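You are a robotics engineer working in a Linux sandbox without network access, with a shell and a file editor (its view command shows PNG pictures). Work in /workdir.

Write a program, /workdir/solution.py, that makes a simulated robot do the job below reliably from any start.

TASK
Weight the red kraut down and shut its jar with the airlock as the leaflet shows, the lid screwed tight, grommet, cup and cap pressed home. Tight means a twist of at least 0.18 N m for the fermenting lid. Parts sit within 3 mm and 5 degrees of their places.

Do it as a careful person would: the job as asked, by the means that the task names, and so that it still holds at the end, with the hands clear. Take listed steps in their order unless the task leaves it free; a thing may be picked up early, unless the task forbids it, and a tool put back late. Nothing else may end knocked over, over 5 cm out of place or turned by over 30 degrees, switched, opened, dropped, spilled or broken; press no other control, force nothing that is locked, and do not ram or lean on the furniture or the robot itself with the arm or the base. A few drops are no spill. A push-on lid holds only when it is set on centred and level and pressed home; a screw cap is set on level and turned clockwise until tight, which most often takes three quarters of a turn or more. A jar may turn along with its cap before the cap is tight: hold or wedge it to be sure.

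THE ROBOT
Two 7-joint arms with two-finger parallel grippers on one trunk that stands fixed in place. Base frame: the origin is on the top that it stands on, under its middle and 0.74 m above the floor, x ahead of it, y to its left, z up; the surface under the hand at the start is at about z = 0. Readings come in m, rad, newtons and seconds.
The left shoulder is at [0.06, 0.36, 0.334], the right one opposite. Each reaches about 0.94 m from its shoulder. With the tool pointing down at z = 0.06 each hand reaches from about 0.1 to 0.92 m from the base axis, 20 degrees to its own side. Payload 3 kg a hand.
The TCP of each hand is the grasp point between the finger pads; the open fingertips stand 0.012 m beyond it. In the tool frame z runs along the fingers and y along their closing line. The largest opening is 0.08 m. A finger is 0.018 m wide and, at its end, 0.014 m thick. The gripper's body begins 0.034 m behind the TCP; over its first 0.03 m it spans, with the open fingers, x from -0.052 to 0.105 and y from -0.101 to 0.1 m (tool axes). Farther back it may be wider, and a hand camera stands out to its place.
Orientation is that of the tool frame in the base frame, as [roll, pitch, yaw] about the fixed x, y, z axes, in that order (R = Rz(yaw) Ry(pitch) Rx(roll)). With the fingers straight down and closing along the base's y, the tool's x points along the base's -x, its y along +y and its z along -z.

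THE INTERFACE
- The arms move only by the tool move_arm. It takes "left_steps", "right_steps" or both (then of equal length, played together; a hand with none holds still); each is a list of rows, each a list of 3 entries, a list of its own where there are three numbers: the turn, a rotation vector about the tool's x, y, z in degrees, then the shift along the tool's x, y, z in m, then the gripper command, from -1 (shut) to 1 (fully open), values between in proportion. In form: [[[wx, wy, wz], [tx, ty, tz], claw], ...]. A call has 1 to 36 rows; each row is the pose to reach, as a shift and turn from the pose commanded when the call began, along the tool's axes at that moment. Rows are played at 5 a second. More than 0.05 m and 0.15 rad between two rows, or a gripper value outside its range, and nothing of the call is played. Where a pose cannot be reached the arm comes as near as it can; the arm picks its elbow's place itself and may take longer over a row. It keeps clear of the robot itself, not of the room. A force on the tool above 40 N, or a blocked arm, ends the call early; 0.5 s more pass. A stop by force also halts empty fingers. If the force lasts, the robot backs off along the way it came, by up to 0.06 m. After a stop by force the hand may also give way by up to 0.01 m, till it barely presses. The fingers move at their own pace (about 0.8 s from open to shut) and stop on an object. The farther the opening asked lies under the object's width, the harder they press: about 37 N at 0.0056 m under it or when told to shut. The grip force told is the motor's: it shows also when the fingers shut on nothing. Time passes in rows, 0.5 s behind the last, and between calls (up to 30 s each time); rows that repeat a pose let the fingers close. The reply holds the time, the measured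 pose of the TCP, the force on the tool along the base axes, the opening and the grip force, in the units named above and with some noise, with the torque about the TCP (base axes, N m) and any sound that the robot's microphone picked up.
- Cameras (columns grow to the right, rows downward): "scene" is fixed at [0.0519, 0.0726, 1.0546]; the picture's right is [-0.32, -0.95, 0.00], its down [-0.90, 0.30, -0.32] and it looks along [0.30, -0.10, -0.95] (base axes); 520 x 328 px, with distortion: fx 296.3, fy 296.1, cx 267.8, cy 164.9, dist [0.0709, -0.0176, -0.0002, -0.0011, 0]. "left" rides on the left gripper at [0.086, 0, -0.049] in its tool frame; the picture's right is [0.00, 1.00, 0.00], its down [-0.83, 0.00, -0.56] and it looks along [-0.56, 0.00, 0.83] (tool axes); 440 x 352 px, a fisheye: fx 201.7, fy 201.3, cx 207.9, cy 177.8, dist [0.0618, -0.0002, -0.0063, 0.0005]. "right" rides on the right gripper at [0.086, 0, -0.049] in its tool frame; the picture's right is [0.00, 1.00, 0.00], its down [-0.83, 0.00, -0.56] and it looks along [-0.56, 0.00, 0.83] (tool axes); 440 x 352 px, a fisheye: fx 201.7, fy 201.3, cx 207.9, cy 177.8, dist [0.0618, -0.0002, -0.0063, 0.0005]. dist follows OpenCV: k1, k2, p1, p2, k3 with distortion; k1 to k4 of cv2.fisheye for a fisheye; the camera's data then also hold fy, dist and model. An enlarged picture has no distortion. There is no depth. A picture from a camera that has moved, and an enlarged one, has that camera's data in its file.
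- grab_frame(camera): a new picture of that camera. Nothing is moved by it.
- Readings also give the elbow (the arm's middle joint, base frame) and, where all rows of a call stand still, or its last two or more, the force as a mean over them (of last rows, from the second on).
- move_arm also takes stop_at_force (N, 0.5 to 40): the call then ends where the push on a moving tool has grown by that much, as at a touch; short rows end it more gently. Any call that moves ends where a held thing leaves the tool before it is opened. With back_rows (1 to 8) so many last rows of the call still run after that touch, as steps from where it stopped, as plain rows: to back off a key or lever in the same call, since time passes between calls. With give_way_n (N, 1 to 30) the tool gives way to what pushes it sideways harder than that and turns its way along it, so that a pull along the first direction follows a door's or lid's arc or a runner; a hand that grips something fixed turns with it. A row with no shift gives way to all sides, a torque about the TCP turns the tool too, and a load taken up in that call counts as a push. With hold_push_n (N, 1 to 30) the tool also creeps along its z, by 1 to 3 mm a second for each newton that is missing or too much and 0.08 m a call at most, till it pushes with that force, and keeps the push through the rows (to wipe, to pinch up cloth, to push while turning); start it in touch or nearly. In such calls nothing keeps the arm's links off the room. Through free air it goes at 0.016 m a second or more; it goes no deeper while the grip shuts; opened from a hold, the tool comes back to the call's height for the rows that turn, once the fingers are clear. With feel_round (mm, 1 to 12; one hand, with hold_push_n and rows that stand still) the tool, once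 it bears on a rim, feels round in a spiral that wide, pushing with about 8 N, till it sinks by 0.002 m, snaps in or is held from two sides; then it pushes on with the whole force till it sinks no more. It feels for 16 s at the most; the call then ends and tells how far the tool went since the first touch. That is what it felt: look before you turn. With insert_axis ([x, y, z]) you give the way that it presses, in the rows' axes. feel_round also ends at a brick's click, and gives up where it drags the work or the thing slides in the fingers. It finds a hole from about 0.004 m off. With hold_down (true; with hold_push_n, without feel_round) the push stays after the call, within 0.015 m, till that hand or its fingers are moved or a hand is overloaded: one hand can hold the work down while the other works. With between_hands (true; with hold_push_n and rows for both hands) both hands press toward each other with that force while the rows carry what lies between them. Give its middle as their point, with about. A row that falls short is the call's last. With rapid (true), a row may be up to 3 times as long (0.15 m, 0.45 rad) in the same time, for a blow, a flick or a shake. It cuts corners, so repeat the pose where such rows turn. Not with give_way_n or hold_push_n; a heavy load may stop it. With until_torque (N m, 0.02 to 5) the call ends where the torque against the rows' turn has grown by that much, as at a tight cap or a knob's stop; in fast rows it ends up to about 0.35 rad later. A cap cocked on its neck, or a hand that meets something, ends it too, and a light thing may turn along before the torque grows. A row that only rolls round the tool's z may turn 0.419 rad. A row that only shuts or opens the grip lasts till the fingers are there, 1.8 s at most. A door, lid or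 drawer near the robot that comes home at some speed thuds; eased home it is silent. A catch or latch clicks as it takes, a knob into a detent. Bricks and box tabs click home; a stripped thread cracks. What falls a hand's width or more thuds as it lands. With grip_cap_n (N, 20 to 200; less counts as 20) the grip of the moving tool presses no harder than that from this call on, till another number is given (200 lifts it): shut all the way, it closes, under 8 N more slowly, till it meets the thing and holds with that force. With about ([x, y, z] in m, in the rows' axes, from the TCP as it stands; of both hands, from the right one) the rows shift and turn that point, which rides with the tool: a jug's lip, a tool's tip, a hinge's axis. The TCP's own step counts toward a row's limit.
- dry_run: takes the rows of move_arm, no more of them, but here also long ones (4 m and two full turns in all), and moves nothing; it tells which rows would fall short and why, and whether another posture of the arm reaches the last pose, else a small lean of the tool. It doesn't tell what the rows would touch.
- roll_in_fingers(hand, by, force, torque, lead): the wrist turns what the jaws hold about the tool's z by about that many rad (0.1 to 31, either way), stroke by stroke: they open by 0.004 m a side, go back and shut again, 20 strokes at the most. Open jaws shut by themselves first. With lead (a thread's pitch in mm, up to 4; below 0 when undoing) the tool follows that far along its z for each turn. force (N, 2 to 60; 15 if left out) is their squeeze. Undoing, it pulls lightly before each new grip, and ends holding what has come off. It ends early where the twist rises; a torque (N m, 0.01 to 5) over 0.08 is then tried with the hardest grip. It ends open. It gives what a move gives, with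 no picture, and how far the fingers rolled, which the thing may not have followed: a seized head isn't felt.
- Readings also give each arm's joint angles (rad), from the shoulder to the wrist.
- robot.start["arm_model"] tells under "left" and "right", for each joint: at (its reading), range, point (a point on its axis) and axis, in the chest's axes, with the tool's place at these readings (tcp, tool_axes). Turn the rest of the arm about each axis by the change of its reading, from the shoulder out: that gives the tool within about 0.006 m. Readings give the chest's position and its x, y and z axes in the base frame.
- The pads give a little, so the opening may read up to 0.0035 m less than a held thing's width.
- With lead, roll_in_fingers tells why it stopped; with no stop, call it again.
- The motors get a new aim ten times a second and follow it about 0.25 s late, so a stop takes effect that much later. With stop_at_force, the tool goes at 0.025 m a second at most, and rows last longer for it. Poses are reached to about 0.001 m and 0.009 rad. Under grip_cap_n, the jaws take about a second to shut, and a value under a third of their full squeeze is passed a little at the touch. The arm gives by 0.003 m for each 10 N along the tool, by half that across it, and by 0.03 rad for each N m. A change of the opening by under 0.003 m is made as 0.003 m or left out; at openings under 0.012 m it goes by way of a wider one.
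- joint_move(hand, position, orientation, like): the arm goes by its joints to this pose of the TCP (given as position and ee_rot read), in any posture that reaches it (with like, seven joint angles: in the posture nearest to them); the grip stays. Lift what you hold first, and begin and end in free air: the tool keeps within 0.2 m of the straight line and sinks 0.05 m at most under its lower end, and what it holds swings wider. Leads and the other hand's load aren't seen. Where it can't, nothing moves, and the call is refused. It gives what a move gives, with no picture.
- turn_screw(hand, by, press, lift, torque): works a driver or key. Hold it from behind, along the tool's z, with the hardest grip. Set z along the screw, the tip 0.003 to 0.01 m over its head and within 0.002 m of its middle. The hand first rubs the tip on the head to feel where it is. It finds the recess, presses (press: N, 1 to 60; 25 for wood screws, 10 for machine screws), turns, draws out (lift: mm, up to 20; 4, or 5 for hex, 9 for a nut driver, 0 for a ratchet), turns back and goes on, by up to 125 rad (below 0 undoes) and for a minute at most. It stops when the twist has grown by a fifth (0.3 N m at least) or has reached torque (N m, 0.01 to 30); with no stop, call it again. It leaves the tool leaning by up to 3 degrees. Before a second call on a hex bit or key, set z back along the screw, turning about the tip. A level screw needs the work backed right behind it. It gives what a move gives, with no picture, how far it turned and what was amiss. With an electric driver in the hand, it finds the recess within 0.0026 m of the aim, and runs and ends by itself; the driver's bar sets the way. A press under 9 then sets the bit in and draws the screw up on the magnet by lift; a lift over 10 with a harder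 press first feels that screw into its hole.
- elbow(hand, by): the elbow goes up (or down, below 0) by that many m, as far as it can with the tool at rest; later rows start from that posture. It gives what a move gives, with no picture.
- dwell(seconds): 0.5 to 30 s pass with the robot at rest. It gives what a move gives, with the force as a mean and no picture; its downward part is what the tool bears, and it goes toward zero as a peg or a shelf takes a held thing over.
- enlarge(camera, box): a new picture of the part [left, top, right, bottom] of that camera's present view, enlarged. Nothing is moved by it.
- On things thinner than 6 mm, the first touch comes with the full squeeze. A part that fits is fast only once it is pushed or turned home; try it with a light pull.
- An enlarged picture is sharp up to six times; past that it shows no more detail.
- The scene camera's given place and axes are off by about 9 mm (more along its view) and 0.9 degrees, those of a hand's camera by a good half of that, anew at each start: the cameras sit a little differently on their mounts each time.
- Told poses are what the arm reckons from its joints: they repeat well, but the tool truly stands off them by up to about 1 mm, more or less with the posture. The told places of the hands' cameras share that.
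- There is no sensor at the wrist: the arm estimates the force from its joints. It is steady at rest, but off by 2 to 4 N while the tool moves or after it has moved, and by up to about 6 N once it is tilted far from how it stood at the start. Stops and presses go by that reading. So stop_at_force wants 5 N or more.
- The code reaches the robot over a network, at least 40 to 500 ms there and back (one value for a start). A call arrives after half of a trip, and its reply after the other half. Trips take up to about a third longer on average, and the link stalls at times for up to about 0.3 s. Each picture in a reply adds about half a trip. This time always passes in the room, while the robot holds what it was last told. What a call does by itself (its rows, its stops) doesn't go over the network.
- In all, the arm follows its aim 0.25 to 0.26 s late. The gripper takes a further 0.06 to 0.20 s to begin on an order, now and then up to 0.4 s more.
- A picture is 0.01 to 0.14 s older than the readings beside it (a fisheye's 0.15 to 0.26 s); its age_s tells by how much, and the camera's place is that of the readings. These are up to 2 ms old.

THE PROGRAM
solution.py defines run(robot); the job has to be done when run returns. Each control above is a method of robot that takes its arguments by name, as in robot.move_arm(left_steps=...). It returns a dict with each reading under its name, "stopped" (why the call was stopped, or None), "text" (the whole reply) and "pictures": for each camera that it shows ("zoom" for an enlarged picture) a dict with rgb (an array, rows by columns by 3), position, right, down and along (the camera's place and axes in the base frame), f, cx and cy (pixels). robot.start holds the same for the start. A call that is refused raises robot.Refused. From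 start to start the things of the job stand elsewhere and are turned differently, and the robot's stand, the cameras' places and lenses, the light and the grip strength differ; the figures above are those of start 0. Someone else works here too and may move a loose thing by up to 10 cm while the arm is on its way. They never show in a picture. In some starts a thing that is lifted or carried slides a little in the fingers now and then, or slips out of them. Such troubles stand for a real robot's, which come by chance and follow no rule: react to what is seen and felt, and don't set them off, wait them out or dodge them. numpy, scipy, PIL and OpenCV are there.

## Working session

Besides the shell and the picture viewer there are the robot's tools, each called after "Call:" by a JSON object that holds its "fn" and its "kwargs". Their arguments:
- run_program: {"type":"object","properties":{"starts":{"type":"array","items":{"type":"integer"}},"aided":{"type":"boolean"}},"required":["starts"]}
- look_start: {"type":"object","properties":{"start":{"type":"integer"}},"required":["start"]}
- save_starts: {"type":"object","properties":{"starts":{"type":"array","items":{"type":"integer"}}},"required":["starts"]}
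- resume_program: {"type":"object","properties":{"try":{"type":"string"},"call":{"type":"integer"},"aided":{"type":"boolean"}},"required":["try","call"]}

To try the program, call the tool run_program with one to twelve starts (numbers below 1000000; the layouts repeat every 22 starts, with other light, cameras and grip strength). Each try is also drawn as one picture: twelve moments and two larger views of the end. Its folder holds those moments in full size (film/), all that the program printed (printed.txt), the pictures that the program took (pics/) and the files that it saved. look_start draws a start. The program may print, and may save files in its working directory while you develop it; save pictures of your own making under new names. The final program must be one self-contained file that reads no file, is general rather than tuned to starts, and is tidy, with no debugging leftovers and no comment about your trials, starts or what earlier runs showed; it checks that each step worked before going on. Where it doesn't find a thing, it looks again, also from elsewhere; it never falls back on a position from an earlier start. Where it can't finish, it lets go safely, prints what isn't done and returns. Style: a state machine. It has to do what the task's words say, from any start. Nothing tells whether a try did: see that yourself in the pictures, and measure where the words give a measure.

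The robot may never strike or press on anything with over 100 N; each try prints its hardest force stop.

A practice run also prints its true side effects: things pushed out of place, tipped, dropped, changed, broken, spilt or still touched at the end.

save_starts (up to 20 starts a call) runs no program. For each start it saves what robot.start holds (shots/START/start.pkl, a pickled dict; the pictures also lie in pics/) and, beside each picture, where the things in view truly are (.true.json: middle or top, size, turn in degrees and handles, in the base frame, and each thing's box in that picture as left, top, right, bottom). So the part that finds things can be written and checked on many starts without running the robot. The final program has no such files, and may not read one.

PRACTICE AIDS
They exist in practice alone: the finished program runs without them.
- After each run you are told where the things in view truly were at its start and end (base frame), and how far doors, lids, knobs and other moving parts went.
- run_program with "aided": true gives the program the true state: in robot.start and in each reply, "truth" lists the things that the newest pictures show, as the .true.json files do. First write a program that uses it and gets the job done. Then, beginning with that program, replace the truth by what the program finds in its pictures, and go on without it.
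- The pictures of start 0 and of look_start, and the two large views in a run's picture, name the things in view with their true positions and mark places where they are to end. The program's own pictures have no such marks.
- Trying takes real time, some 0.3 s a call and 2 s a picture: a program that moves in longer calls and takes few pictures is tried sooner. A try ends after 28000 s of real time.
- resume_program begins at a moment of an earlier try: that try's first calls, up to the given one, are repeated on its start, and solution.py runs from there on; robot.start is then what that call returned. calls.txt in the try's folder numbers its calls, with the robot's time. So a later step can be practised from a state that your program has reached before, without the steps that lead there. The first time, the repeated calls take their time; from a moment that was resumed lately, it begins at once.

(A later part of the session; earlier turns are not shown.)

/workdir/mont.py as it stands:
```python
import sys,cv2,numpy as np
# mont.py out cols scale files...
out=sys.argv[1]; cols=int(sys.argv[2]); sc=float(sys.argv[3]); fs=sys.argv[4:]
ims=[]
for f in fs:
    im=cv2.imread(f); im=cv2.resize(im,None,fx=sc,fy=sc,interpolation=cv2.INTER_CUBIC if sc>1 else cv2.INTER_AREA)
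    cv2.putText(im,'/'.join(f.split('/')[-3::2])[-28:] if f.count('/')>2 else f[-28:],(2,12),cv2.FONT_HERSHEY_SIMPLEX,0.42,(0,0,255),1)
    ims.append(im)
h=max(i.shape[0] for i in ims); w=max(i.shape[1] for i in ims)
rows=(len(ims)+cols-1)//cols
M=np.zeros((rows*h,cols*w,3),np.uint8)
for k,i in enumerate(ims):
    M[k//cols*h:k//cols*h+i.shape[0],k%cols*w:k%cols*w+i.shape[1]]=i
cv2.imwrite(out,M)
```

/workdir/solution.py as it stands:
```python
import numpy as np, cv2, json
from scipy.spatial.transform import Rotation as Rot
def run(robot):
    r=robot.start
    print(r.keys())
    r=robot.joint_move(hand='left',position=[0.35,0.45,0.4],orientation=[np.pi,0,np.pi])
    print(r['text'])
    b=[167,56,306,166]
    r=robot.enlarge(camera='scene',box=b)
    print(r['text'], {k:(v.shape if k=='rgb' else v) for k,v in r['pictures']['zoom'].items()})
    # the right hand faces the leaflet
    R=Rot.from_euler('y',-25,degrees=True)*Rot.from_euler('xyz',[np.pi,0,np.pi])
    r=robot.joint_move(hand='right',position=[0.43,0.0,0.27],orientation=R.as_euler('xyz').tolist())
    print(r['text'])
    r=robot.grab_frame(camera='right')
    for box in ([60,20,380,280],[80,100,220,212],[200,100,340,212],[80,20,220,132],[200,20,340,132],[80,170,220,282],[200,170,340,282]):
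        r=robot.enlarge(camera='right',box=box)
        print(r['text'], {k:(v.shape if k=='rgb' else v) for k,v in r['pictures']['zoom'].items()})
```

View /workdir/v/m.png

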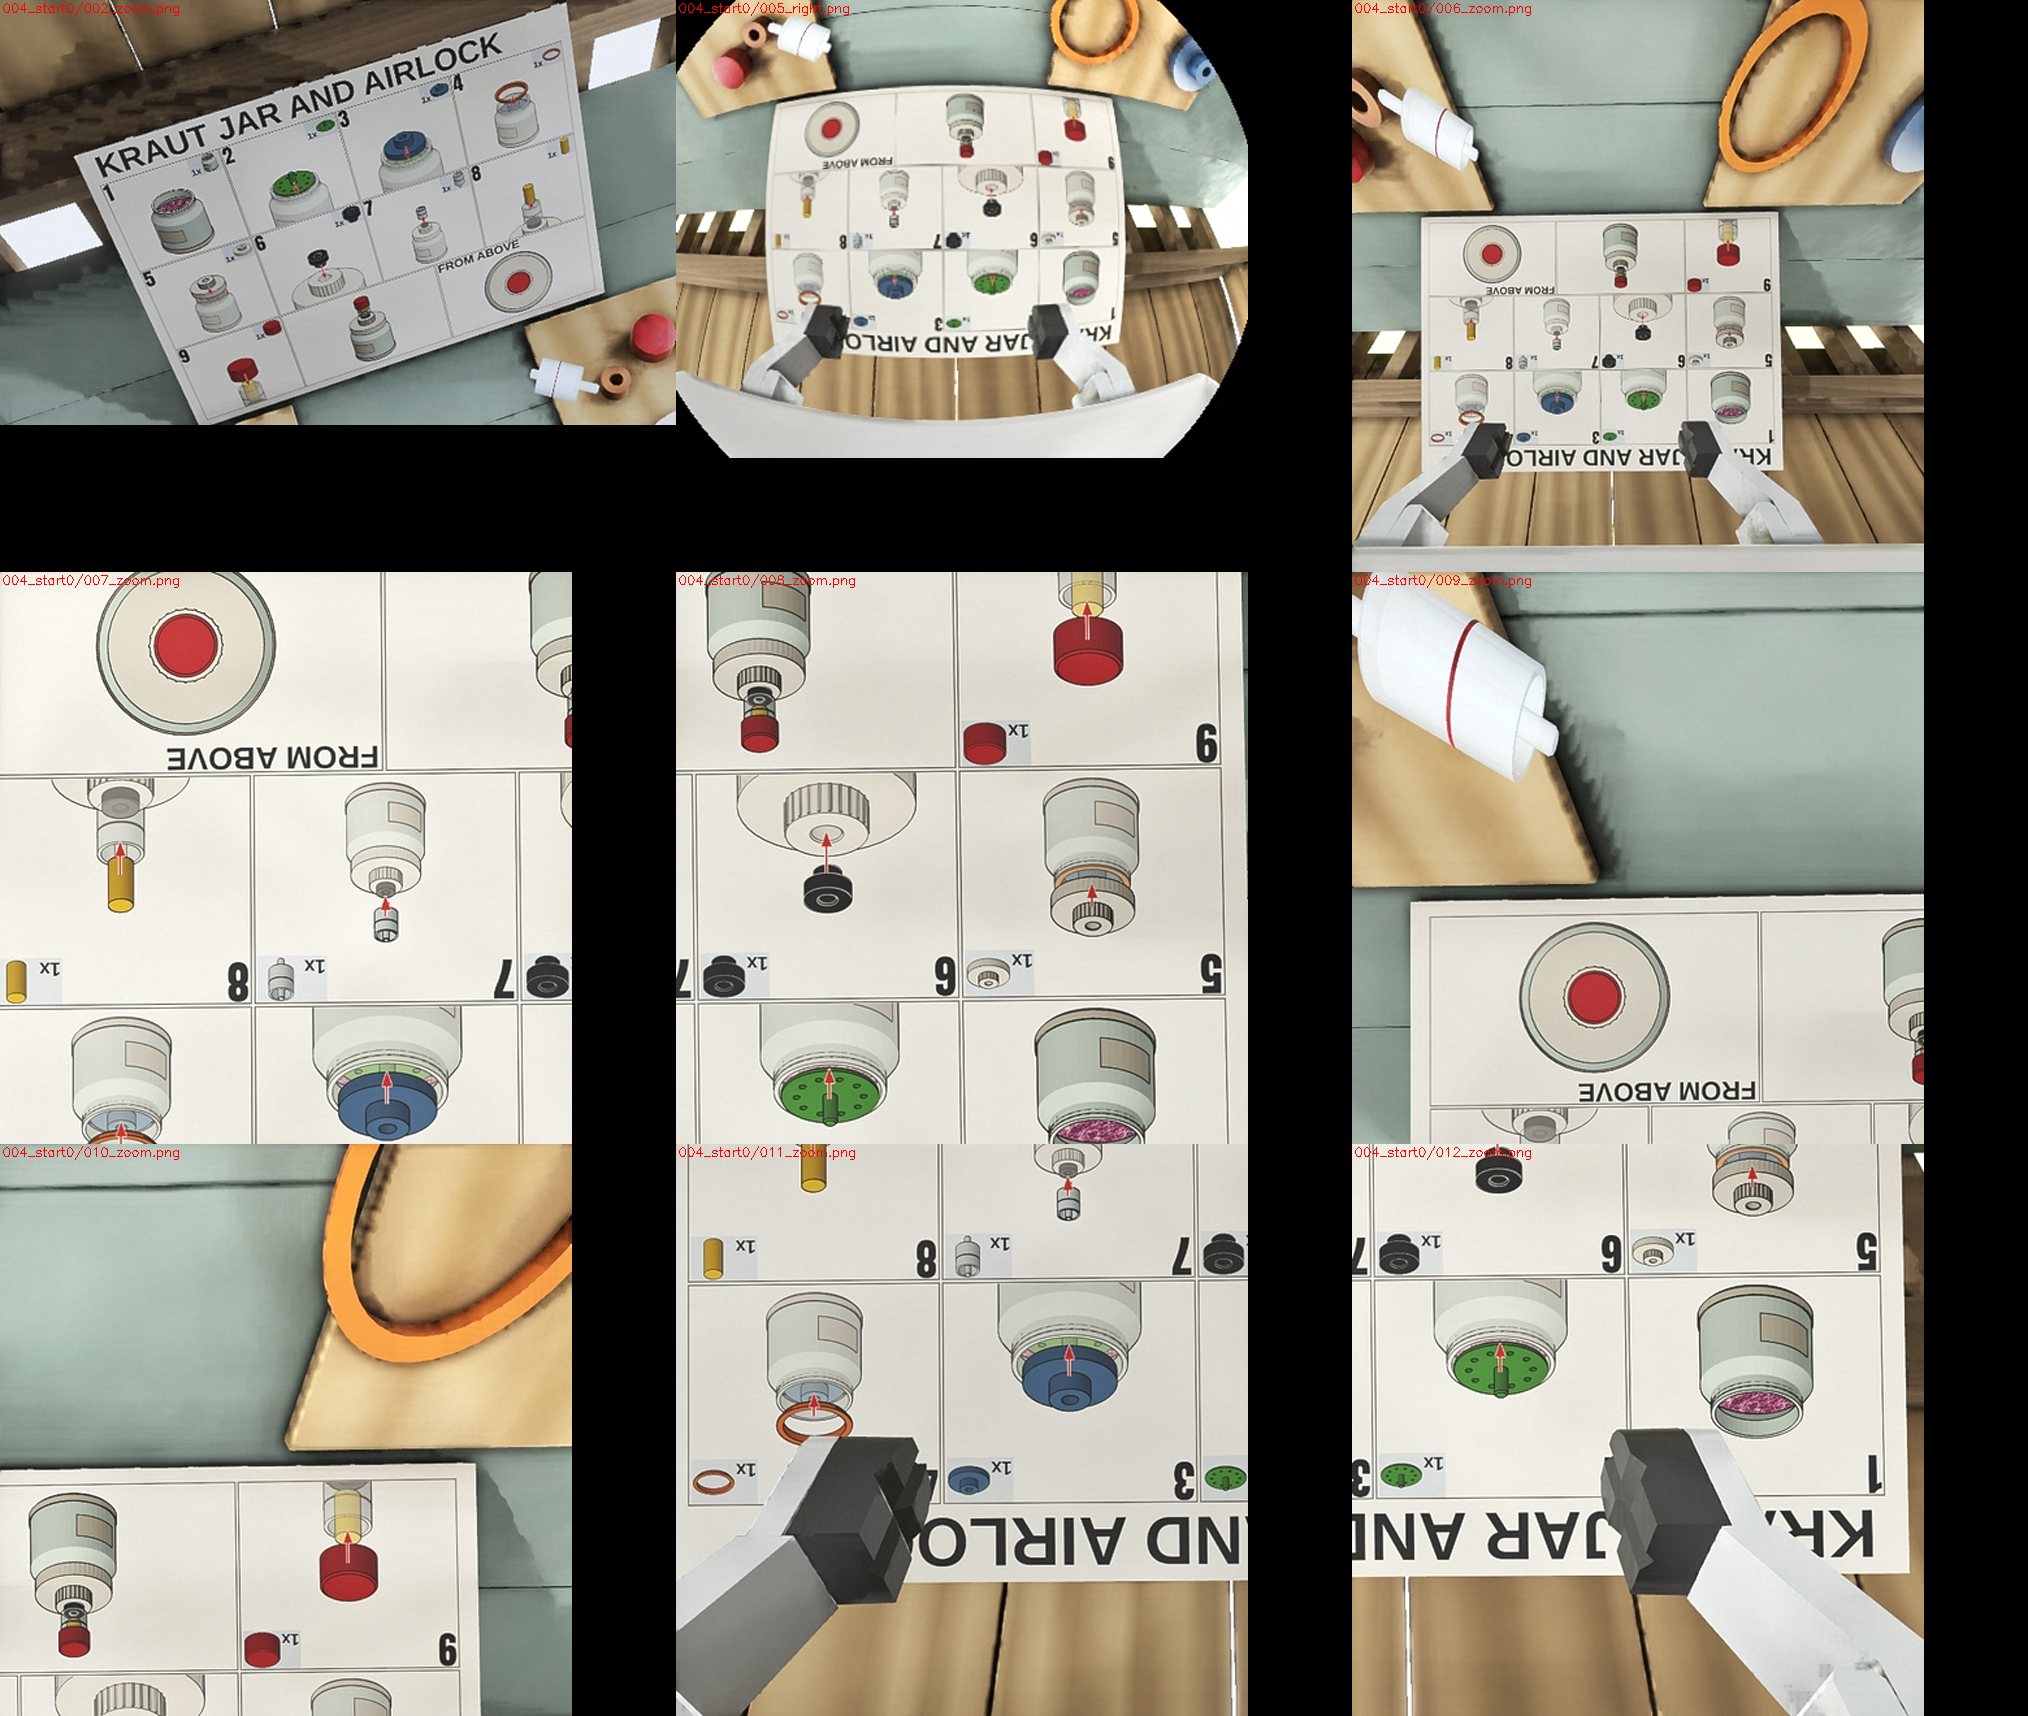

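```bash
cd /workdir; mkdir -p src; cat > src/devlib.py <<'E'
import numpy as np, cv2, json, pickle, time
from scipy.spatial.transform import Rotation as Rot
DOWN=np.array([[-1.,0,0],[0,1,0],[0,0,-1]])
def Rz(a): return Rot.from_euler('z',a,degrees=True).as_matrix()
def Ry(a): return Rot.from_euler('y',a,degrees=True).as_matrix()
def Rx(a): return Rot.from_euler('x',a,degrees=True).as_matrix()
CP=np.array([0.086,0,-0.049]); CR=np.array([[0,1,0],[-0.8264,0,-0.5631],[-0.5631,0,0.8264]]).T
def proj(pic,P):
    R=np.array([pic['right'],pic['down'],pic['along']]); q=(np.atleast_2d(P)-pic['position'])@R.T
    if pic.get('model')=='fisheye':
        r=np.hypot(q[:,0],q[:,1]); th=np.arctan2(r,q[:,2]); k=pic['dist']; t2=th*th
        d=th*(1+t2*(k[0]+t2*(k[1]+t2*(k[2]+t2*k[3]))))/np.maximum(r,1e-9)
        return np.c_[pic['f']*q[:,0]*d+pic['cx'],pic['fy']*q[:,1]*d+pic['cy']]
    return np.c_[pic['f']*q[:,0]/q[:,2]+pic['cx'],pic['f']*q[:,1]/q[:,2]+pic['cy']]
class Dev:
    def __init__(s,robot):
        s.r=robot; s.last=robot.start; s.g={'left':1,'right':1}; s.log=[]; s.T={}
        s.note(robot.start)
        s.lens={h:robot.start['pictures'].get(h) for h in ('left','right')}
    def note(s,r,tag=''):
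        s.last=r
        for t in r.get('truth',[]): s.T[t['name']]=t
        if tag: s.log.append((tag,{k:v for k,v in r.items()}))
        return r
    def pose(s,h):
        return np.array(s.last[h+'_position']),Rot.from_euler('xyz',s.last[h+'_ee_rot']).as_matrix()
    def jm(s,h,p,R,**k):
        return s.note(s.r.joint_move(hand=h,position=list(map(float,p)),orientation=Rot.from_matrix(R).as_euler('xyz').tolist(),**k))
    def mv(s,h,p=None,R=None,g=None,step=0.03,hold=0,**k):
        p0,R0=s.pose(h)
        p=p0 if p is None else np.array(p); R=R0 if R is None else R
        if g is not None: s.g[h]=g
        d=R0.T@(p-p0); w=Rot.from_matrix(R0.T@R).as_rotvec()
        n=int(max(1,np.ceil(np.linalg.norm(d)/step),np.ceil(np.linalg.norm(w)/0.13)))
        rows=[[np.degrees(w*i/n).tolist(),(d*i/n).tolist(),s.g[h]] for i in range(1,n+1)]
        rows+=[rows[-1]]*hold
        t=time.time()
        r=s.note(s.r.move_arm(**{h+'_steps':rows},**k))
        print('mv',h,np.round(p,4),'->',r[h+'_position'],'F',r[h+'_force'],'T',r[h+'_torque'],'w',r[h+'_width'],r[h+'_gripper_force'],r['stopped'],list(r['pictures']),'%.1f'%(time.time()-t),'clk',r['clock'])
        return r
    def cam(s,h):
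        p,R=s.pose(h); c=dict(s.lens[h]); A=R@CR
        c.update(position=p+R@CP,right=A[:,0],down=A[:,1],along=A[:,2]); return c
    def zoom(s,h,P,rad,tag):
        c=s.cam(h); u=proj(c,P)[0]; half=max(36,c['f']*rad/np.linalg.norm(P-c['position']))
        box=[int(max(0,u[0]-half)),int(max(0,u[1]-half)),int(min(440,u[0]+half)),int(min(352,u[1]+half))]
        r=s.note(s.r.enlarge(camera=h,box=box),tag); return r
    def save(s):
        pickle.dump(s.log,open('log.pkl','wb'))
E
cat > /tmp/e.py <<'E'
def run(robot):
    D=Dev(robot)
    D.mv('left',[0.40,0.3,0.33],DOWN)
    print(D.last['text'])
    def views(h,name,rad,vs):
        c=np.array(D.T[name]['centre'])
        for yaw,pitch,dist,elev in vs:
            R=Rz(yaw)@Ry(-pitch)@DOWN
            cam=c+dist*Rz(yaw)@np.array([-np.cos(np.radians(elev)),0,np.sin(np.radians(elev))])
            p=cam-R@CP
            try:
                t=time.time(); D.jm(h,p,R); t1=time.time()
                D.zoom(h,c,rad,name); print(name,p,t1-t,time.time()-t1)
            except robot.Refused as e: print('refused',name,e)
    vs=[(0,0,0.17,56),(0,0,0.2,30)]
    views('left','packing disc',0.05,[(-90,0,0.17,56),(-90,0,0.22,30)])
    views('left','pickling weight',0.05,vs)
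    views('left','jar seal',0.055,vs)
    D.jm('left',[0.3,0.1,0.3],Rz(-90)@DOWN)
    views('left','kraut jar',0.085,[(-90,0,0.25,62),(-90,0,0.28,22)])
    D.jm('left',[0.35,0.4,0.33],DOWN)
    views('right','fermenting lid',0.06,[(90,0,0.17,56),(90,0,0.22,30)])
    views('right','rubber grommet',0.025,[(90,0,0.17,56),(90,0,0.22,30)])
    views('right','airlock cap',0.035,[(90,0,0.17,56),(90,0,0.22,30)])
    views('right','airlock cup',0.045,[(90,0,0.17,56),(0,-30,0.17,88)])
    D.save()
E
cat src/devlib.py /tmp/e.py > solution.py
```

```text
(no output)
```

Call:
{"fn": "run_program", "kwargs": {"starts": [0], "aided": true}}

```text
start 0: the program ran to its end; ended at 52 s after 33 calls; force stops 1, the hardest at 50 N; side effects: none; picture: runs/005_start0/film.png
truly, at the start (base frame, m): kraut jar middle [0.203, -0.033, 0.061], turned 104.0 degrees; packing disc middle [0.189, 0.237, 0.025], turned -22.0 degrees; pickling weight middle [0.391, 0.299, 0.024], turned 140.0 degrees; jar seal middle [0.381, 0.149, 0.015], turned 173.0 degrees; airlock bell middle [0.321, -0.121, 0.029], turned 38.0 degrees; fermenting lid middle [0.274, -0.221, 0.03], turned 113.0 degrees; rubber grommet middle [0.257, -0.387, 0.01], turned 78.0 degrees; airlock cup middle [0.391, -0.134, 0.028], turned -114.0 degrees; airlock cap middle [0.405, -0.231, 0.023], turned 75.0 degrees; kraut jar leaflet middle [0.57, 0.0, 0.133], turned -90.0 degrees; blue t-shirt middle [0.285, -0.566, 0.028], its own corners (two of the hem, then the upper outer ends) [[0.222, -0.548, 0.002], [0.251, -0.635, 0.002], [0.281, -0.662, 0.001], [0.241, -0.484, 0.001]], the middle of its top edge [0.385, -0.587, 0.002], 20% lying open
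truly, at the end (base frame, m): kraut jar middle [0.196, 0.018, 0.061], turned 64.0 degrees; packing disc middle [0.189, 0.237, 0.025], turned -22.0 degrees; pickling weight middle [0.391, 0.299, 0.024], turned 140.0 degrees; jar seal middle [0.381, 0.149, 0.015], turned 173.0 degrees; airlock bell middle [0.321, -0.121, 0.029], turned 38.0 degrees; fermenting lid middle [0.274, -0.221, 0.03], turned 113.0 degrees; rubber grommet middle [0.257, -0.387, 0.01], turned 78.0 degrees; airlock cup middle [0.391, -0.134, 0.028], turned -114.0 degrees; airlock cap middle [0.405, -0.231, 0.023], turned 75.0 degrees; kraut jar parts board middle [0.315, -0.23, 0.015], turned -90.0 degrees; kraut jar leaflet middle [0.57, 0.0, 0.133], turned -90.0 degrees; kraut jar parts board middle [0.315, 0.23, 0.005], turned -90.0 degrees
mv left [0.4  0.3  0.33] -> [0.4001, 0.3, 0.3297] F [-0.1, -0.4, -0.2] T [0.08, -0.08, -0.02] w 0.08 0.1 None [] 2.0 clk 2.8
clock: 2.8
left_position: [0.4001, 0.3, 0.3297]
left_ee_rot: [-3.14, 0.004, -3.142]
left_force: [-0.1, -0.4, -0.2]
left_torque: [0.08, -0.08, -0.02]
left_width: 0.08
left_gripper_force: 0.1
left_joint angles: [0.183, -0.642, -0.009, 2.683, -0.003, 1.098, 0.178]
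left_elbow: [-0.0609, 0.3831, 0.6371]
right_position: [0.4756, -0.4345, 0.3839]
right_ee_rot: [-3.141, 0.0, 3.142]
right_force: [-0.1, 0.1, 0.7]
right_torque: [-0.01, 0.02, 0.04]
right_width: 0.08
right_gripper_force: 0.0
right_joint angles: [-0.161, -0.419, -0.016, 2.368, -0.007, 1.192, -0.171]
right_elbow: [0.0071, -0.353, 0.6558]
left joints allow a turn about the tool's z of: [4.712, -2.793]
chest position: [-0.0, 0.0, 0.3341]
chest axes: [[1.0, 0.0001, 0.0], [-0.0001, 1.0, 0.0], [0.0, 0.0, 1.0]]
packing disc [0.189      0.24606279 0.11693639] 3.3712127208709717 0.8302781581878662
refused packing disc it found no way there; nothing moved
pickling weight [0.38193721 0.299      0.11593639] 3.479170560836792 0.6380660533905029
pickling weight [0.30379492 0.299      0.075     ] 3.105862617492676 0.6857471466064453
jar seal [0.37193721 0.149      0.10693639] 1.132507085800171 0.5615198612213135
jar seal [0.29379492 0.149      0.066     ] 0.9111628532409668 0.526543140411377
kraut jar [ 0.192      -0.00163211  0.2327369 ] 1.021031379699707 0.9624638557434082
kraut jar [0.192      0.14061148 0.11688985] 2.2061026096343994 0.6821715831756592
fermenting lid [ 0.274      -0.23006279  0.12193639] 2.8537306785583496 0.5476522445678711
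fermenting lid [ 0.274      -0.32552559  0.091     ] 1.1082110404968262 0.7402858734130859
refused rubber grommet it found no way there; nothing moved
rubber grommet [ 0.257      -0.49152559  0.071     ] 7.104506492614746 1.6347718238830566
airlock cap [ 0.405      -0.24006279  0.11493639] 21.25521230697632 1.0346381664276123
airlock cap [ 0.405      -0.33552559  0.084     ] 1.8334627151489258 0.7902817726135254
airlock cup [ 0.391      -0.14306279  0.11993639] 3.3519601821899414 0.9227390289306641
airlock cup [ 0.43504527 -0.134       0.1124612 ] 2.1427693367004395 0.6668078899383545
```

```bash
cd /workdir; d=$(ls -d runs/* | tail -1); ls $d $d/pics | head -60
```

```text
runs/005_start0:
calls.txt
film
film.png
log.pkl
pics
printed.txt
solution.py

runs/005_start0/pics:
000_left.json
000_left.png
000_right.json
000_right.png
000_scene.json
000_scene.png
004_zoom.json
004_zoom.png
007_zoom.json
007_zoom.png
010_zoom.json
010_zoom.png
012_zoom.json
012_zoom.png
014_zoom.json
014_zoom.png
018_zoom.json
018_zoom.png
020_zoom.json
020_zoom.png
024_zoom.json
024_zoom.png
027_zoom.json
027_zoom.png
030_zoom.json
030_zoom.png
033_zoom.json
033_zoom.png
035_zoom.json
035_zoom.png
038_zoom.json
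038_zoom.png
040_zoom.json
040_zoom.png
```

```bash
cd /workdir; cat runs/005_start0/calls.txt | tr '\n' ';'; python3 mont.py v/m.png 4 0.95 runs/005_start0/pics/*zoom.png
```

```text
1 2.8 s move_arm;2 7.4 s joint_move;3 7.6 s enlarge;4 12.0 s joint_move;5 12.2 s enlarge;6 16.2 s joint_move;7 16.3 s enlarge;8 17.9 s joint_move;9 18.1 s enlarge;10 19.2 s joint_move;11 19.4 s enlarge;12 22.5 s joint_move;13 23.7 s joint_move;14 23.9 s enlarge;15 26.8 s joint_move;16 26.9 s enlarge;17 30.1 s joint_move;18 34.3 s joint_move;19 34.4 s enlarge;20 36.2 s joint_move;21 36.3 s enlarge;22 39.1 s joint_move;23 39.2 s enlarge;24 42.8 s joint_move;25 42.9 s enlarge;26 45.0 s joint_move;27 45.1 s enlarge;28 49.1 s joint_move;29 49.2 s enlarge;30 51.6 s joint_move;31 51.8 s enlarge;
```

View /workdir/v/m.png

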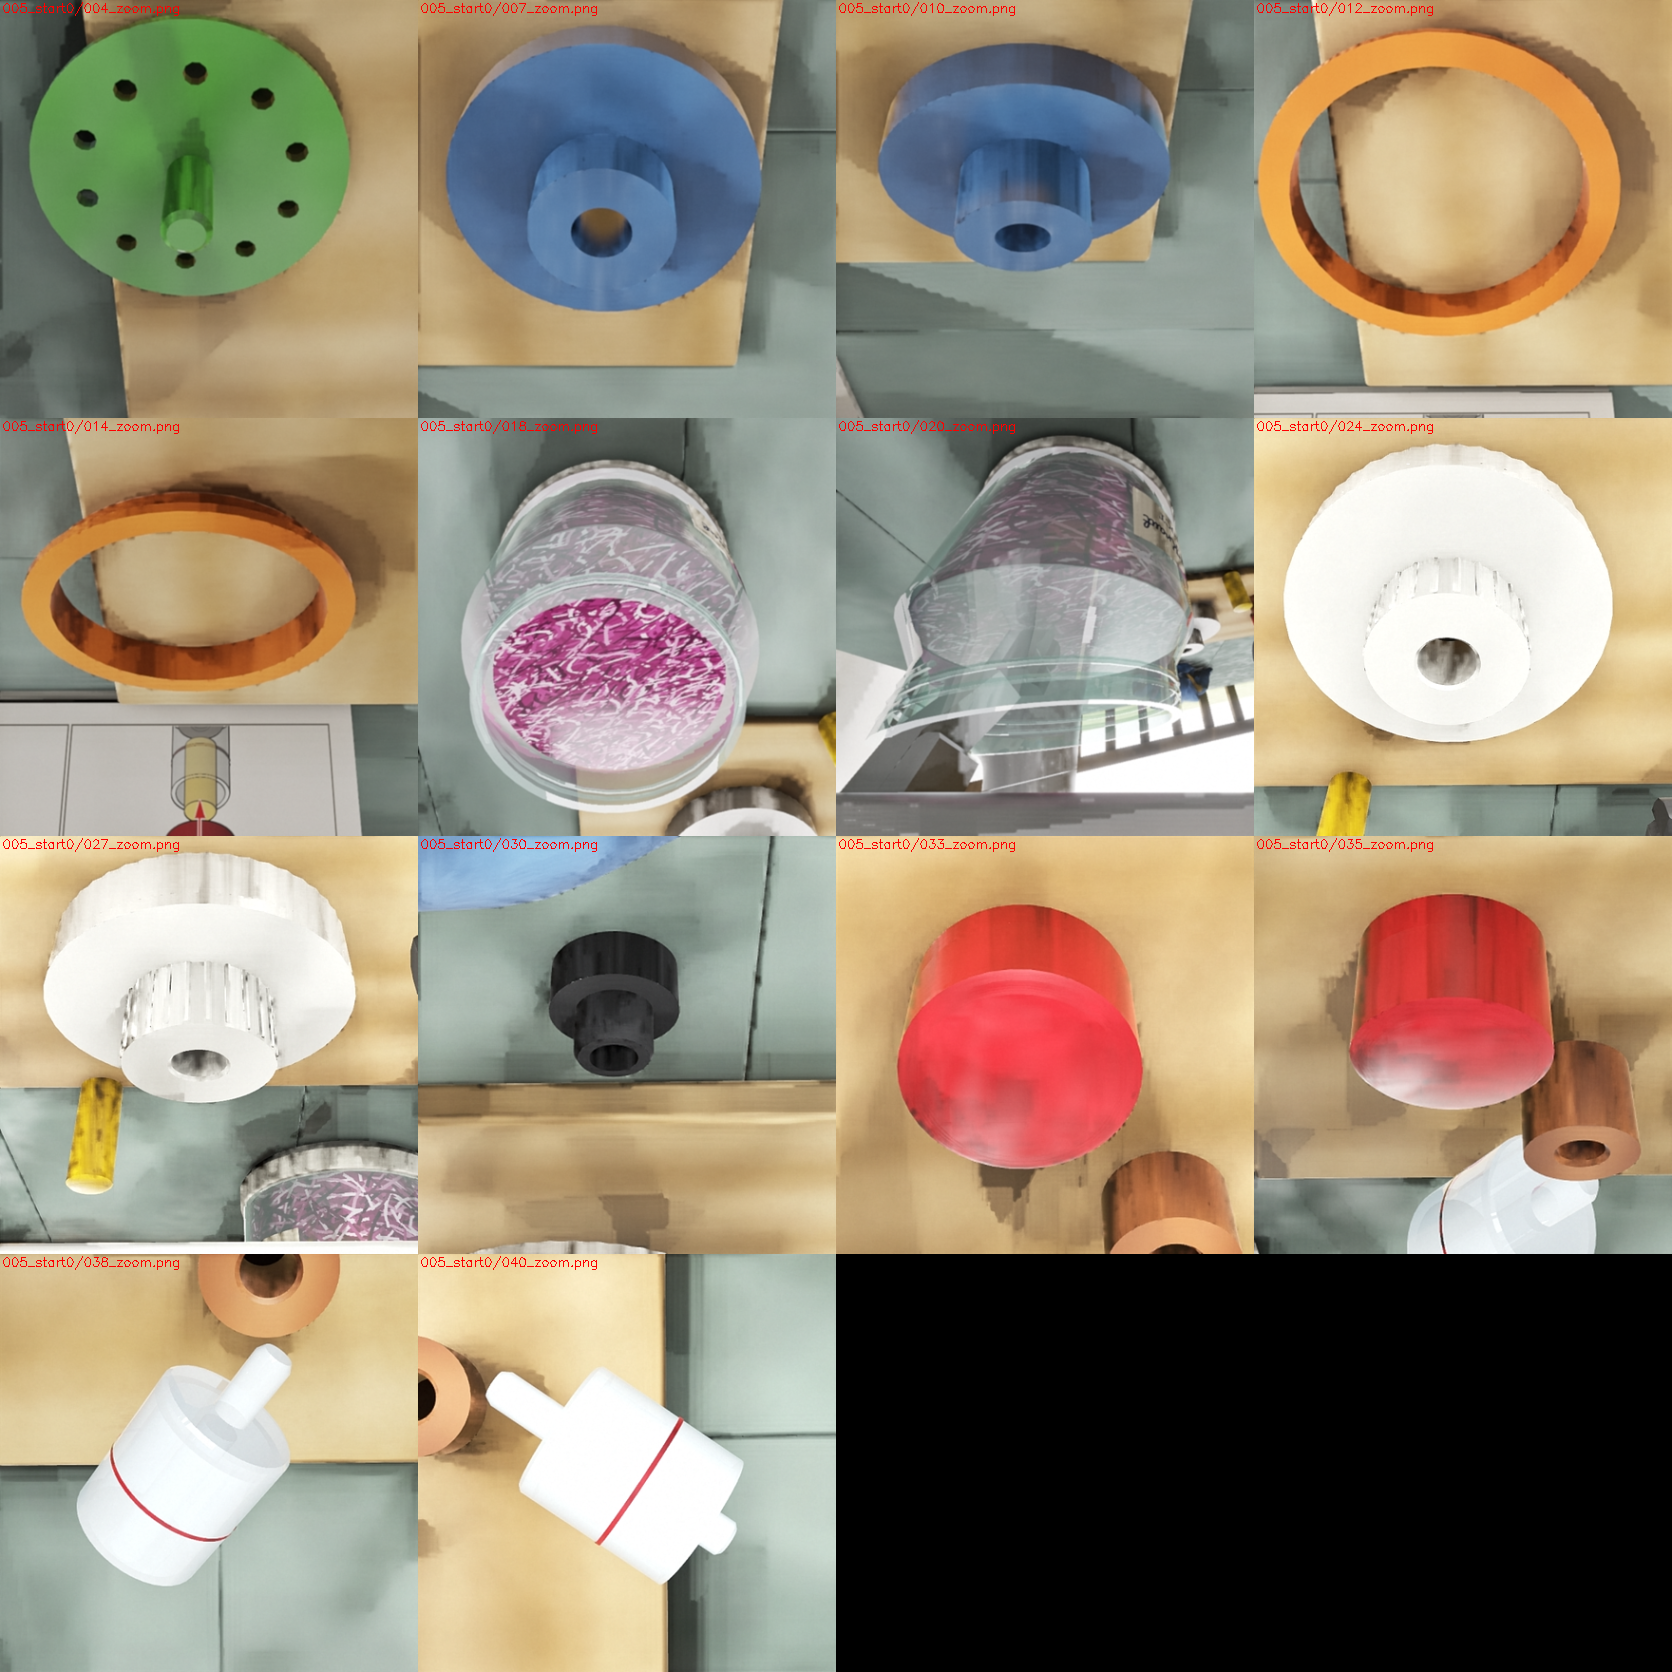

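```bash
cd /workdir; cat > /tmp/e.py <<'E'
def run(robot):
    D=Dev(robot)
    # left hand hangs at a spot, right camera looks at it from several sides
    P=np.array([0.40,0.08,0.40])
    D.mv('left',P,DOWN)
    def look(tag,yawL,c,rad,elev=0,dist=0.28):
        D.mv('left',P,Rz(yawL)@DOWN)
        D.zoom('right',c,rad,tag)
    R=Rz(90)@Ry(-56)@DOWN
    cam=P+np.array([0,-0.27,0.0])
    D.jm('right',cam-R@CP,R)
    print(D.cam('right'))
    for yaw in (0,-90,90):
        D.mv('left',P,Rz(yaw)@DOWN)
        D.zoom('right',P+[0,0,0.07],0.16,'hand')
        D.zoom('right',P+[0,0,0.01],0.06,'fing')
    D.mv('left',P,Rz(35)@DOWN)
    D.zoom('right',P+[0,0,0.0],0.05,'fing')
    D.mv('left',P,Rz(90)@DOWN,g=-1,hold=4)
    D.zoom('right',P+[0,0,0.01],0.06,'fing')
    D.zoom('left',D.pose('left')[0],0.025,'own')
    D.mv('left',g=0,hold=4)
    D.zoom('left',D.pose('left')[0],0.045,'own')
    D.save()
E
cat src/devlib.py /tmp/e.py > solution.py
```

```text
(no output)
```

Call:
{"fn": "run_program", "kwargs": {"starts": [0]}}

```text
start 0: the program crashed; ended at 6 s after 4 calls; force stops 0; side effects: none; picture: runs/006_start0/film.png
truly, at the start (base frame, m): kraut jar middle [0.203, -0.033, 0.061], turned 104.0 degrees; packing disc middle [0.189, 0.237, 0.025], turned -22.0 degrees; pickling weight middle [0.391, 0.299, 0.024], turned 140.0 degrees; jar seal middle [0.381, 0.149, 0.015], turned 173.0 degrees; airlock bell middle [0.321, -0.121, 0.029], turned 38.0 degrees; fermenting lid middle [0.274, -0.221, 0.03], turned 113.0 degrees; rubber grommet middle [0.257, -0.387, 0.01], turned 78.0 degrees; airlock cup middle [0.391, -0.134, 0.028], turned -114.0 degrees; airlock cap middle [0.405, -0.231, 0.023], turned 75.0 degrees; kraut jar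 leaflet middle [0.57, 0.0, 0.133], turned -90.0 degrees; blue t-shirt middle [0.285, -0.566, 0.028], its own corners (two of the hem, then the upper outer ends) [[0.222, -0.548, 0.002], [0.251, -0.635, 0.002], [0.281, -0.662, 0.001], [0.241, -0.484, 0.001]], the middle of its top edge [0.385, -0.587, 0.002], 20% lying open
truly, at the end (base frame, m): kraut jar middle [0.203, -0.033, 0.061], turned 104.0 degrees; packing disc middle [0.189, 0.237, 0.025], turned -22.0 degrees; pickling weight middle [0.391, 0.299, 0.024], turned 140.0 degrees; jar seal middle [0.381, 0.149, 0.015], turned 173.0 degrees; airlock bell middle [0.321, -0.121, 0.029], turned 38.0 degrees; fermenting lid middle [0.274, -0.221, 0.03], turned 113.0 degrees; rubber grommet middle [0.257, -0.387, 0.01], turned 78.0 degrees; airlock cup middle [0.391, -0.134, 0.028], turned -114.0 degrees; airlock cap middle [0.405, -0.231, 0.023], turned 75.0 degrees; kraut jar leaflet middle [0.57, 0.0, 0.133], turned -90.0 degrees; kraut jar parts board middle [0.315, 0.23, 0.005], turned -90.0 degrees
mv left [0.4  0.08 0.4 ] -> [0.3994, 0.0802, 0.3998] F [1.3, 0.9, -1.8] T [0.04, 0.16, -0.04] w 0.08 0.1 None [] 2.2 clk 2.6
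{'position': array([ 0.39932595, -0.19054806,  0.40098149]), 'right': array([-9.99993405e-01,  3.51922009e-03, -8.97696635e-04]), 'down': array([-8.95342100e-04,  6.72936507e-04,  1.00000866e+00]), 'along': array([ 3.51985465e-03,  1.00000287e+00, -6.69781163e-04]), 'f': 201.7, 'cx': 207.9, 'cy': 177.8, 'fy': 201.3, 'dist': array([ 0.0618, -0.0002, -0.0063,  0.0005]), 'model': 'fisheye', 'age_s': 0.182, 'rgb': array([[[1, 0, 0],
        [1, 0, 0],
        [0, 1, 1],
        ...,
        [1, 0, 0],
        [0, 0, 0],
        [0, 0, 0]],

       [[0, 0, 0],
        [1, 1, 0],
        [0, 0, 0],
        ...,
        [0, 0, 0],
        [0, 0, 0],
        [0, 0, 0]],

       [[0, 0, 0],
        [0, 1, 0],
        [0, 0, 0],
        ...,
        [2, 1, 1],
        [0, 0, 0],
        [0, 0, 0]],

       ...,

       [[0, 0, 0],
        [0, 0, 0],
        [0, 0, 0],
        ...,
        [0, 0, 1],
        [2, 2, 2],
        [1, 2, 1]],

       [[0, 0, 0],
        [0, 0, 0],
        [0, 0, 0],
        ...,
        [0, 0, 1],
        [0, 1, 1],
        [0, 0, 0]],

       [[0, 0, 0],
        [0, 0, 0],
        [0, 0, 1],
        ...,
        [1, 1, 0],
        [2, 2, 1],
        [0, 1, 0]]], shape=(352, 440, 3), dtype=uint8)}
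mv left [0.4  0.08 0.4 ] -> [0.3998, 0.0791, 0.3995] F [0.3, 0.8, -1.1] T [0.0, 0.1, 0.0] w 0.08 0.0 None [] 0.9 clk 6.2
Traceback (most recent call last):
  File "solution.py", line 65, in run
    D.zoom('right',P+[0,0,0.01],0.06,'fing')
    ~~~~~~^^^^^^^^^^^^^^^^^^^^^^^^^^^^^^^^^^
  File "solution.py", line 45, in zoom
    c=s.cam(h); u=proj(c,P)[0]; half=max(36,c['f']*rad/np.linalg.norm(P-c['position']))
  File "solution.py", line 42, in cam
    p,R=s.pose(h); c=dict(s.lens[h]); A=R@CR
        ~~~~~~^^^
  File "solution.py", line 26, in pose
    return np.array(s.last[h+'_position']),Rot.from_euler('xyz',s.last[h+'_ee_rot']).as_matrix()
                    ~~~~~~^^^^^^^^^^^^^^^
KeyError: 'right_position'
```

```bash
cd /workdir; d=$(ls -d runs/* | tail -1); python3 mont.py v/m.png 4 0.95 $d/pics/*zoom.png
```

```text
(no output)
```

View /workdir/v/m.png

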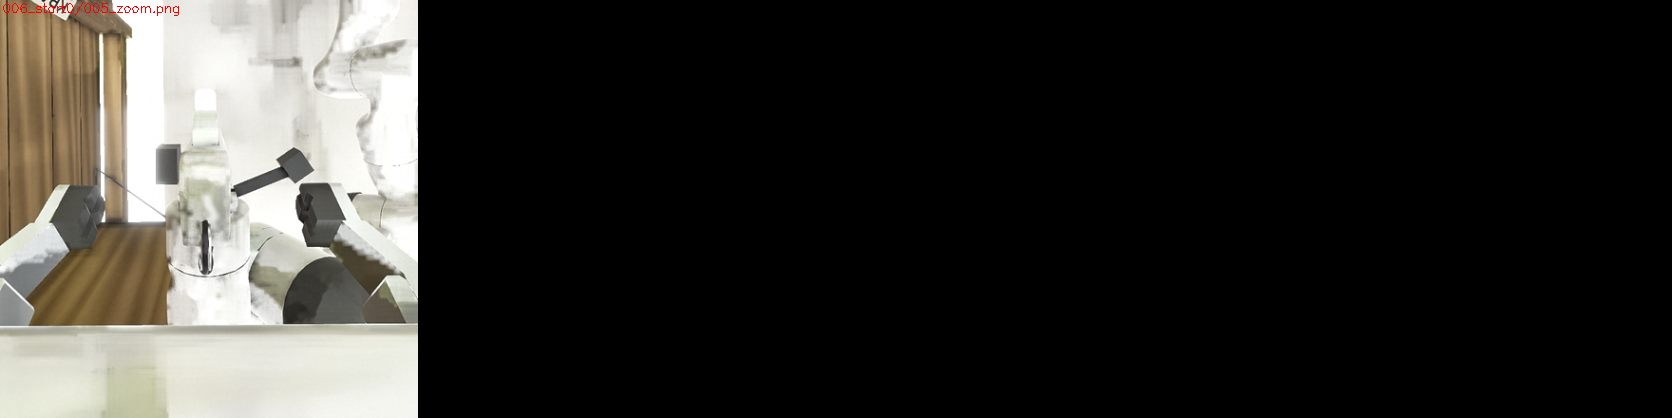

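```bash
cd /workdir; sed -i 's/        s.last=r$/        s.last={**s.last,**r}/; s/s.log.append((tag,{k:v for k,v in r.items()}))/s.log.append((tag,dict(s.last)))/' src/devlib.py; sed -i '/print(D.cam/d' /tmp/e.py; cat src/devlib.py /tmp/e.py > solution.py
```

```text
(no output)
```

Call:
{"fn": "run_program", "kwargs": {"starts": [0], "aided": true}}

```text
start 0: the program ran to its end; ended at 25 s after 18 calls; force stops 0; side effects: none; picture: runs/007_start0/film.png
truly, at the start (base frame, m): kraut jar middle [0.203, -0.033, 0.061], turned 104.0 degrees; packing disc middle [0.189, 0.237, 0.025], turned -22.0 degrees; pickling weight middle [0.391, 0.299, 0.024], turned 140.0 degrees; jar seal middle [0.381, 0.149, 0.015], turned 173.0 degrees; airlock bell middle [0.321, -0.121, 0.029], turned 38.0 degrees; fermenting lid middle [0.274, -0.221, 0.03], turned 113.0 degrees; rubber grommet middle [0.257, -0.387, 0.01], turned 78.0 degrees; airlock cup middle [0.391, -0.134, 0.028], turned -114.0 degrees; airlock cap middle [0.405, -0.231, 0.023], turned 75.0 degrees; kraut jar leaflet middle [0.57, 0.0, 0.133], turned -90.0 degrees; blue t-shirt middle [0.285, -0.566, 0.028], its own corners (two of the hem, then the upper outer ends) [[0.222, -0.548, 0.002], [0.251, -0.635, 0.002], [0.281, -0.662, 0.001], [0.241, -0.484, 0.001]], the middle of its top edge [0.385, -0.587, 0.002], 20% lying open
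truly, at the end (base frame, m): kraut jar middle [0.203, -0.033, 0.061], turned 104.0 degrees; packing disc middle [0.189, 0.237, 0.025], turned -22.0 degrees; pickling weight middle [0.391, 0.299, 0.024], turned 140.0 degrees; jar seal middle [0.381, 0.149, 0.015], turned 173.0 degrees; airlock bell middle [0.321, -0.121, 0.029], turned 38.0 degrees; fermenting lid middle [0.274, -0.221, 0.03], turned 113.0 degrees; rubber grommet middle [0.257, -0.387, 0.01], turned 78.0 degrees; airlock cup middle [0.391, -0.134, 0.028], turned -114.0 degrees; airlock cap middle [0.405, -0.231, 0.023], turned 75.0 degrees; kraut jar leaflet middle [0.57, 0.0, 0.133], turned -90.0 degrees; kraut jar parts board middle [0.315, 0.23, 0.005], turned -90.0 degrees
mv left [0.4  0.08 0.4 ] -> [0.3993, 0.0797, 0.3996] F [1.5, 0.9, -1.8] T [0.04, 0.22, -0.01] w 0.08 0.1 None [] 2.2 clk 2.6
mv left [0.4  0.08 0.4 ] -> [0.4003, 0.0797, 0.3995] F [1.5, 0.9, -1.7] T [0.05, 0.18, 0.01] w 0.08 0.2 None [] 1.0 clk 6.2
mv left [0.4  0.08 0.4 ] -> [0.3995, 0.0798, 0.4009] F [0.0, 1.4, -0.8] T [-0.14, 0.14, -0.01] w 0.08 0.0 None [] 2.2 clk 9.7
mv left [0.4  0.08 0.4 ] -> [0.3998, 0.0805, 0.3993] F [-2.2, -0.7, -0.8] T [0.04, -0.11, 0.09] w 0.08 0.2 None [] 4.4 clk 15.7
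mv left [0.4  0.08 0.4 ] -> [0.3983, 0.0802, 0.401] F [-1.5, 0.5, -2.4] T [-0.03, -0.21, -0.01] w 0.08 0.0 None [] 2.4 clk 18.7
mv left [0.4  0.08 0.4 ] -> [0.4001, 0.0796, 0.4007] F [-1.2, 0.4, -1.2] T [-0.04, 0.01, -0.02] w 0.0 29.1 None [] 2.8 clk 22.1
mv left [0.4001 0.0796 0.4007] -> [0.4004, 0.0795, 0.4003] F [-1.5, 0.8, -1.9] T [-0.04, -0.05, -0.03] w 0.04 0.0 None [] 1.8 clk 24.4
```

```bash
cd /workdir; d=$(ls -d runs/* | tail -1); python3 mont.py v/m.png 4 0.95 $d/pics/*zoom.png
```

```text
(no output)
```

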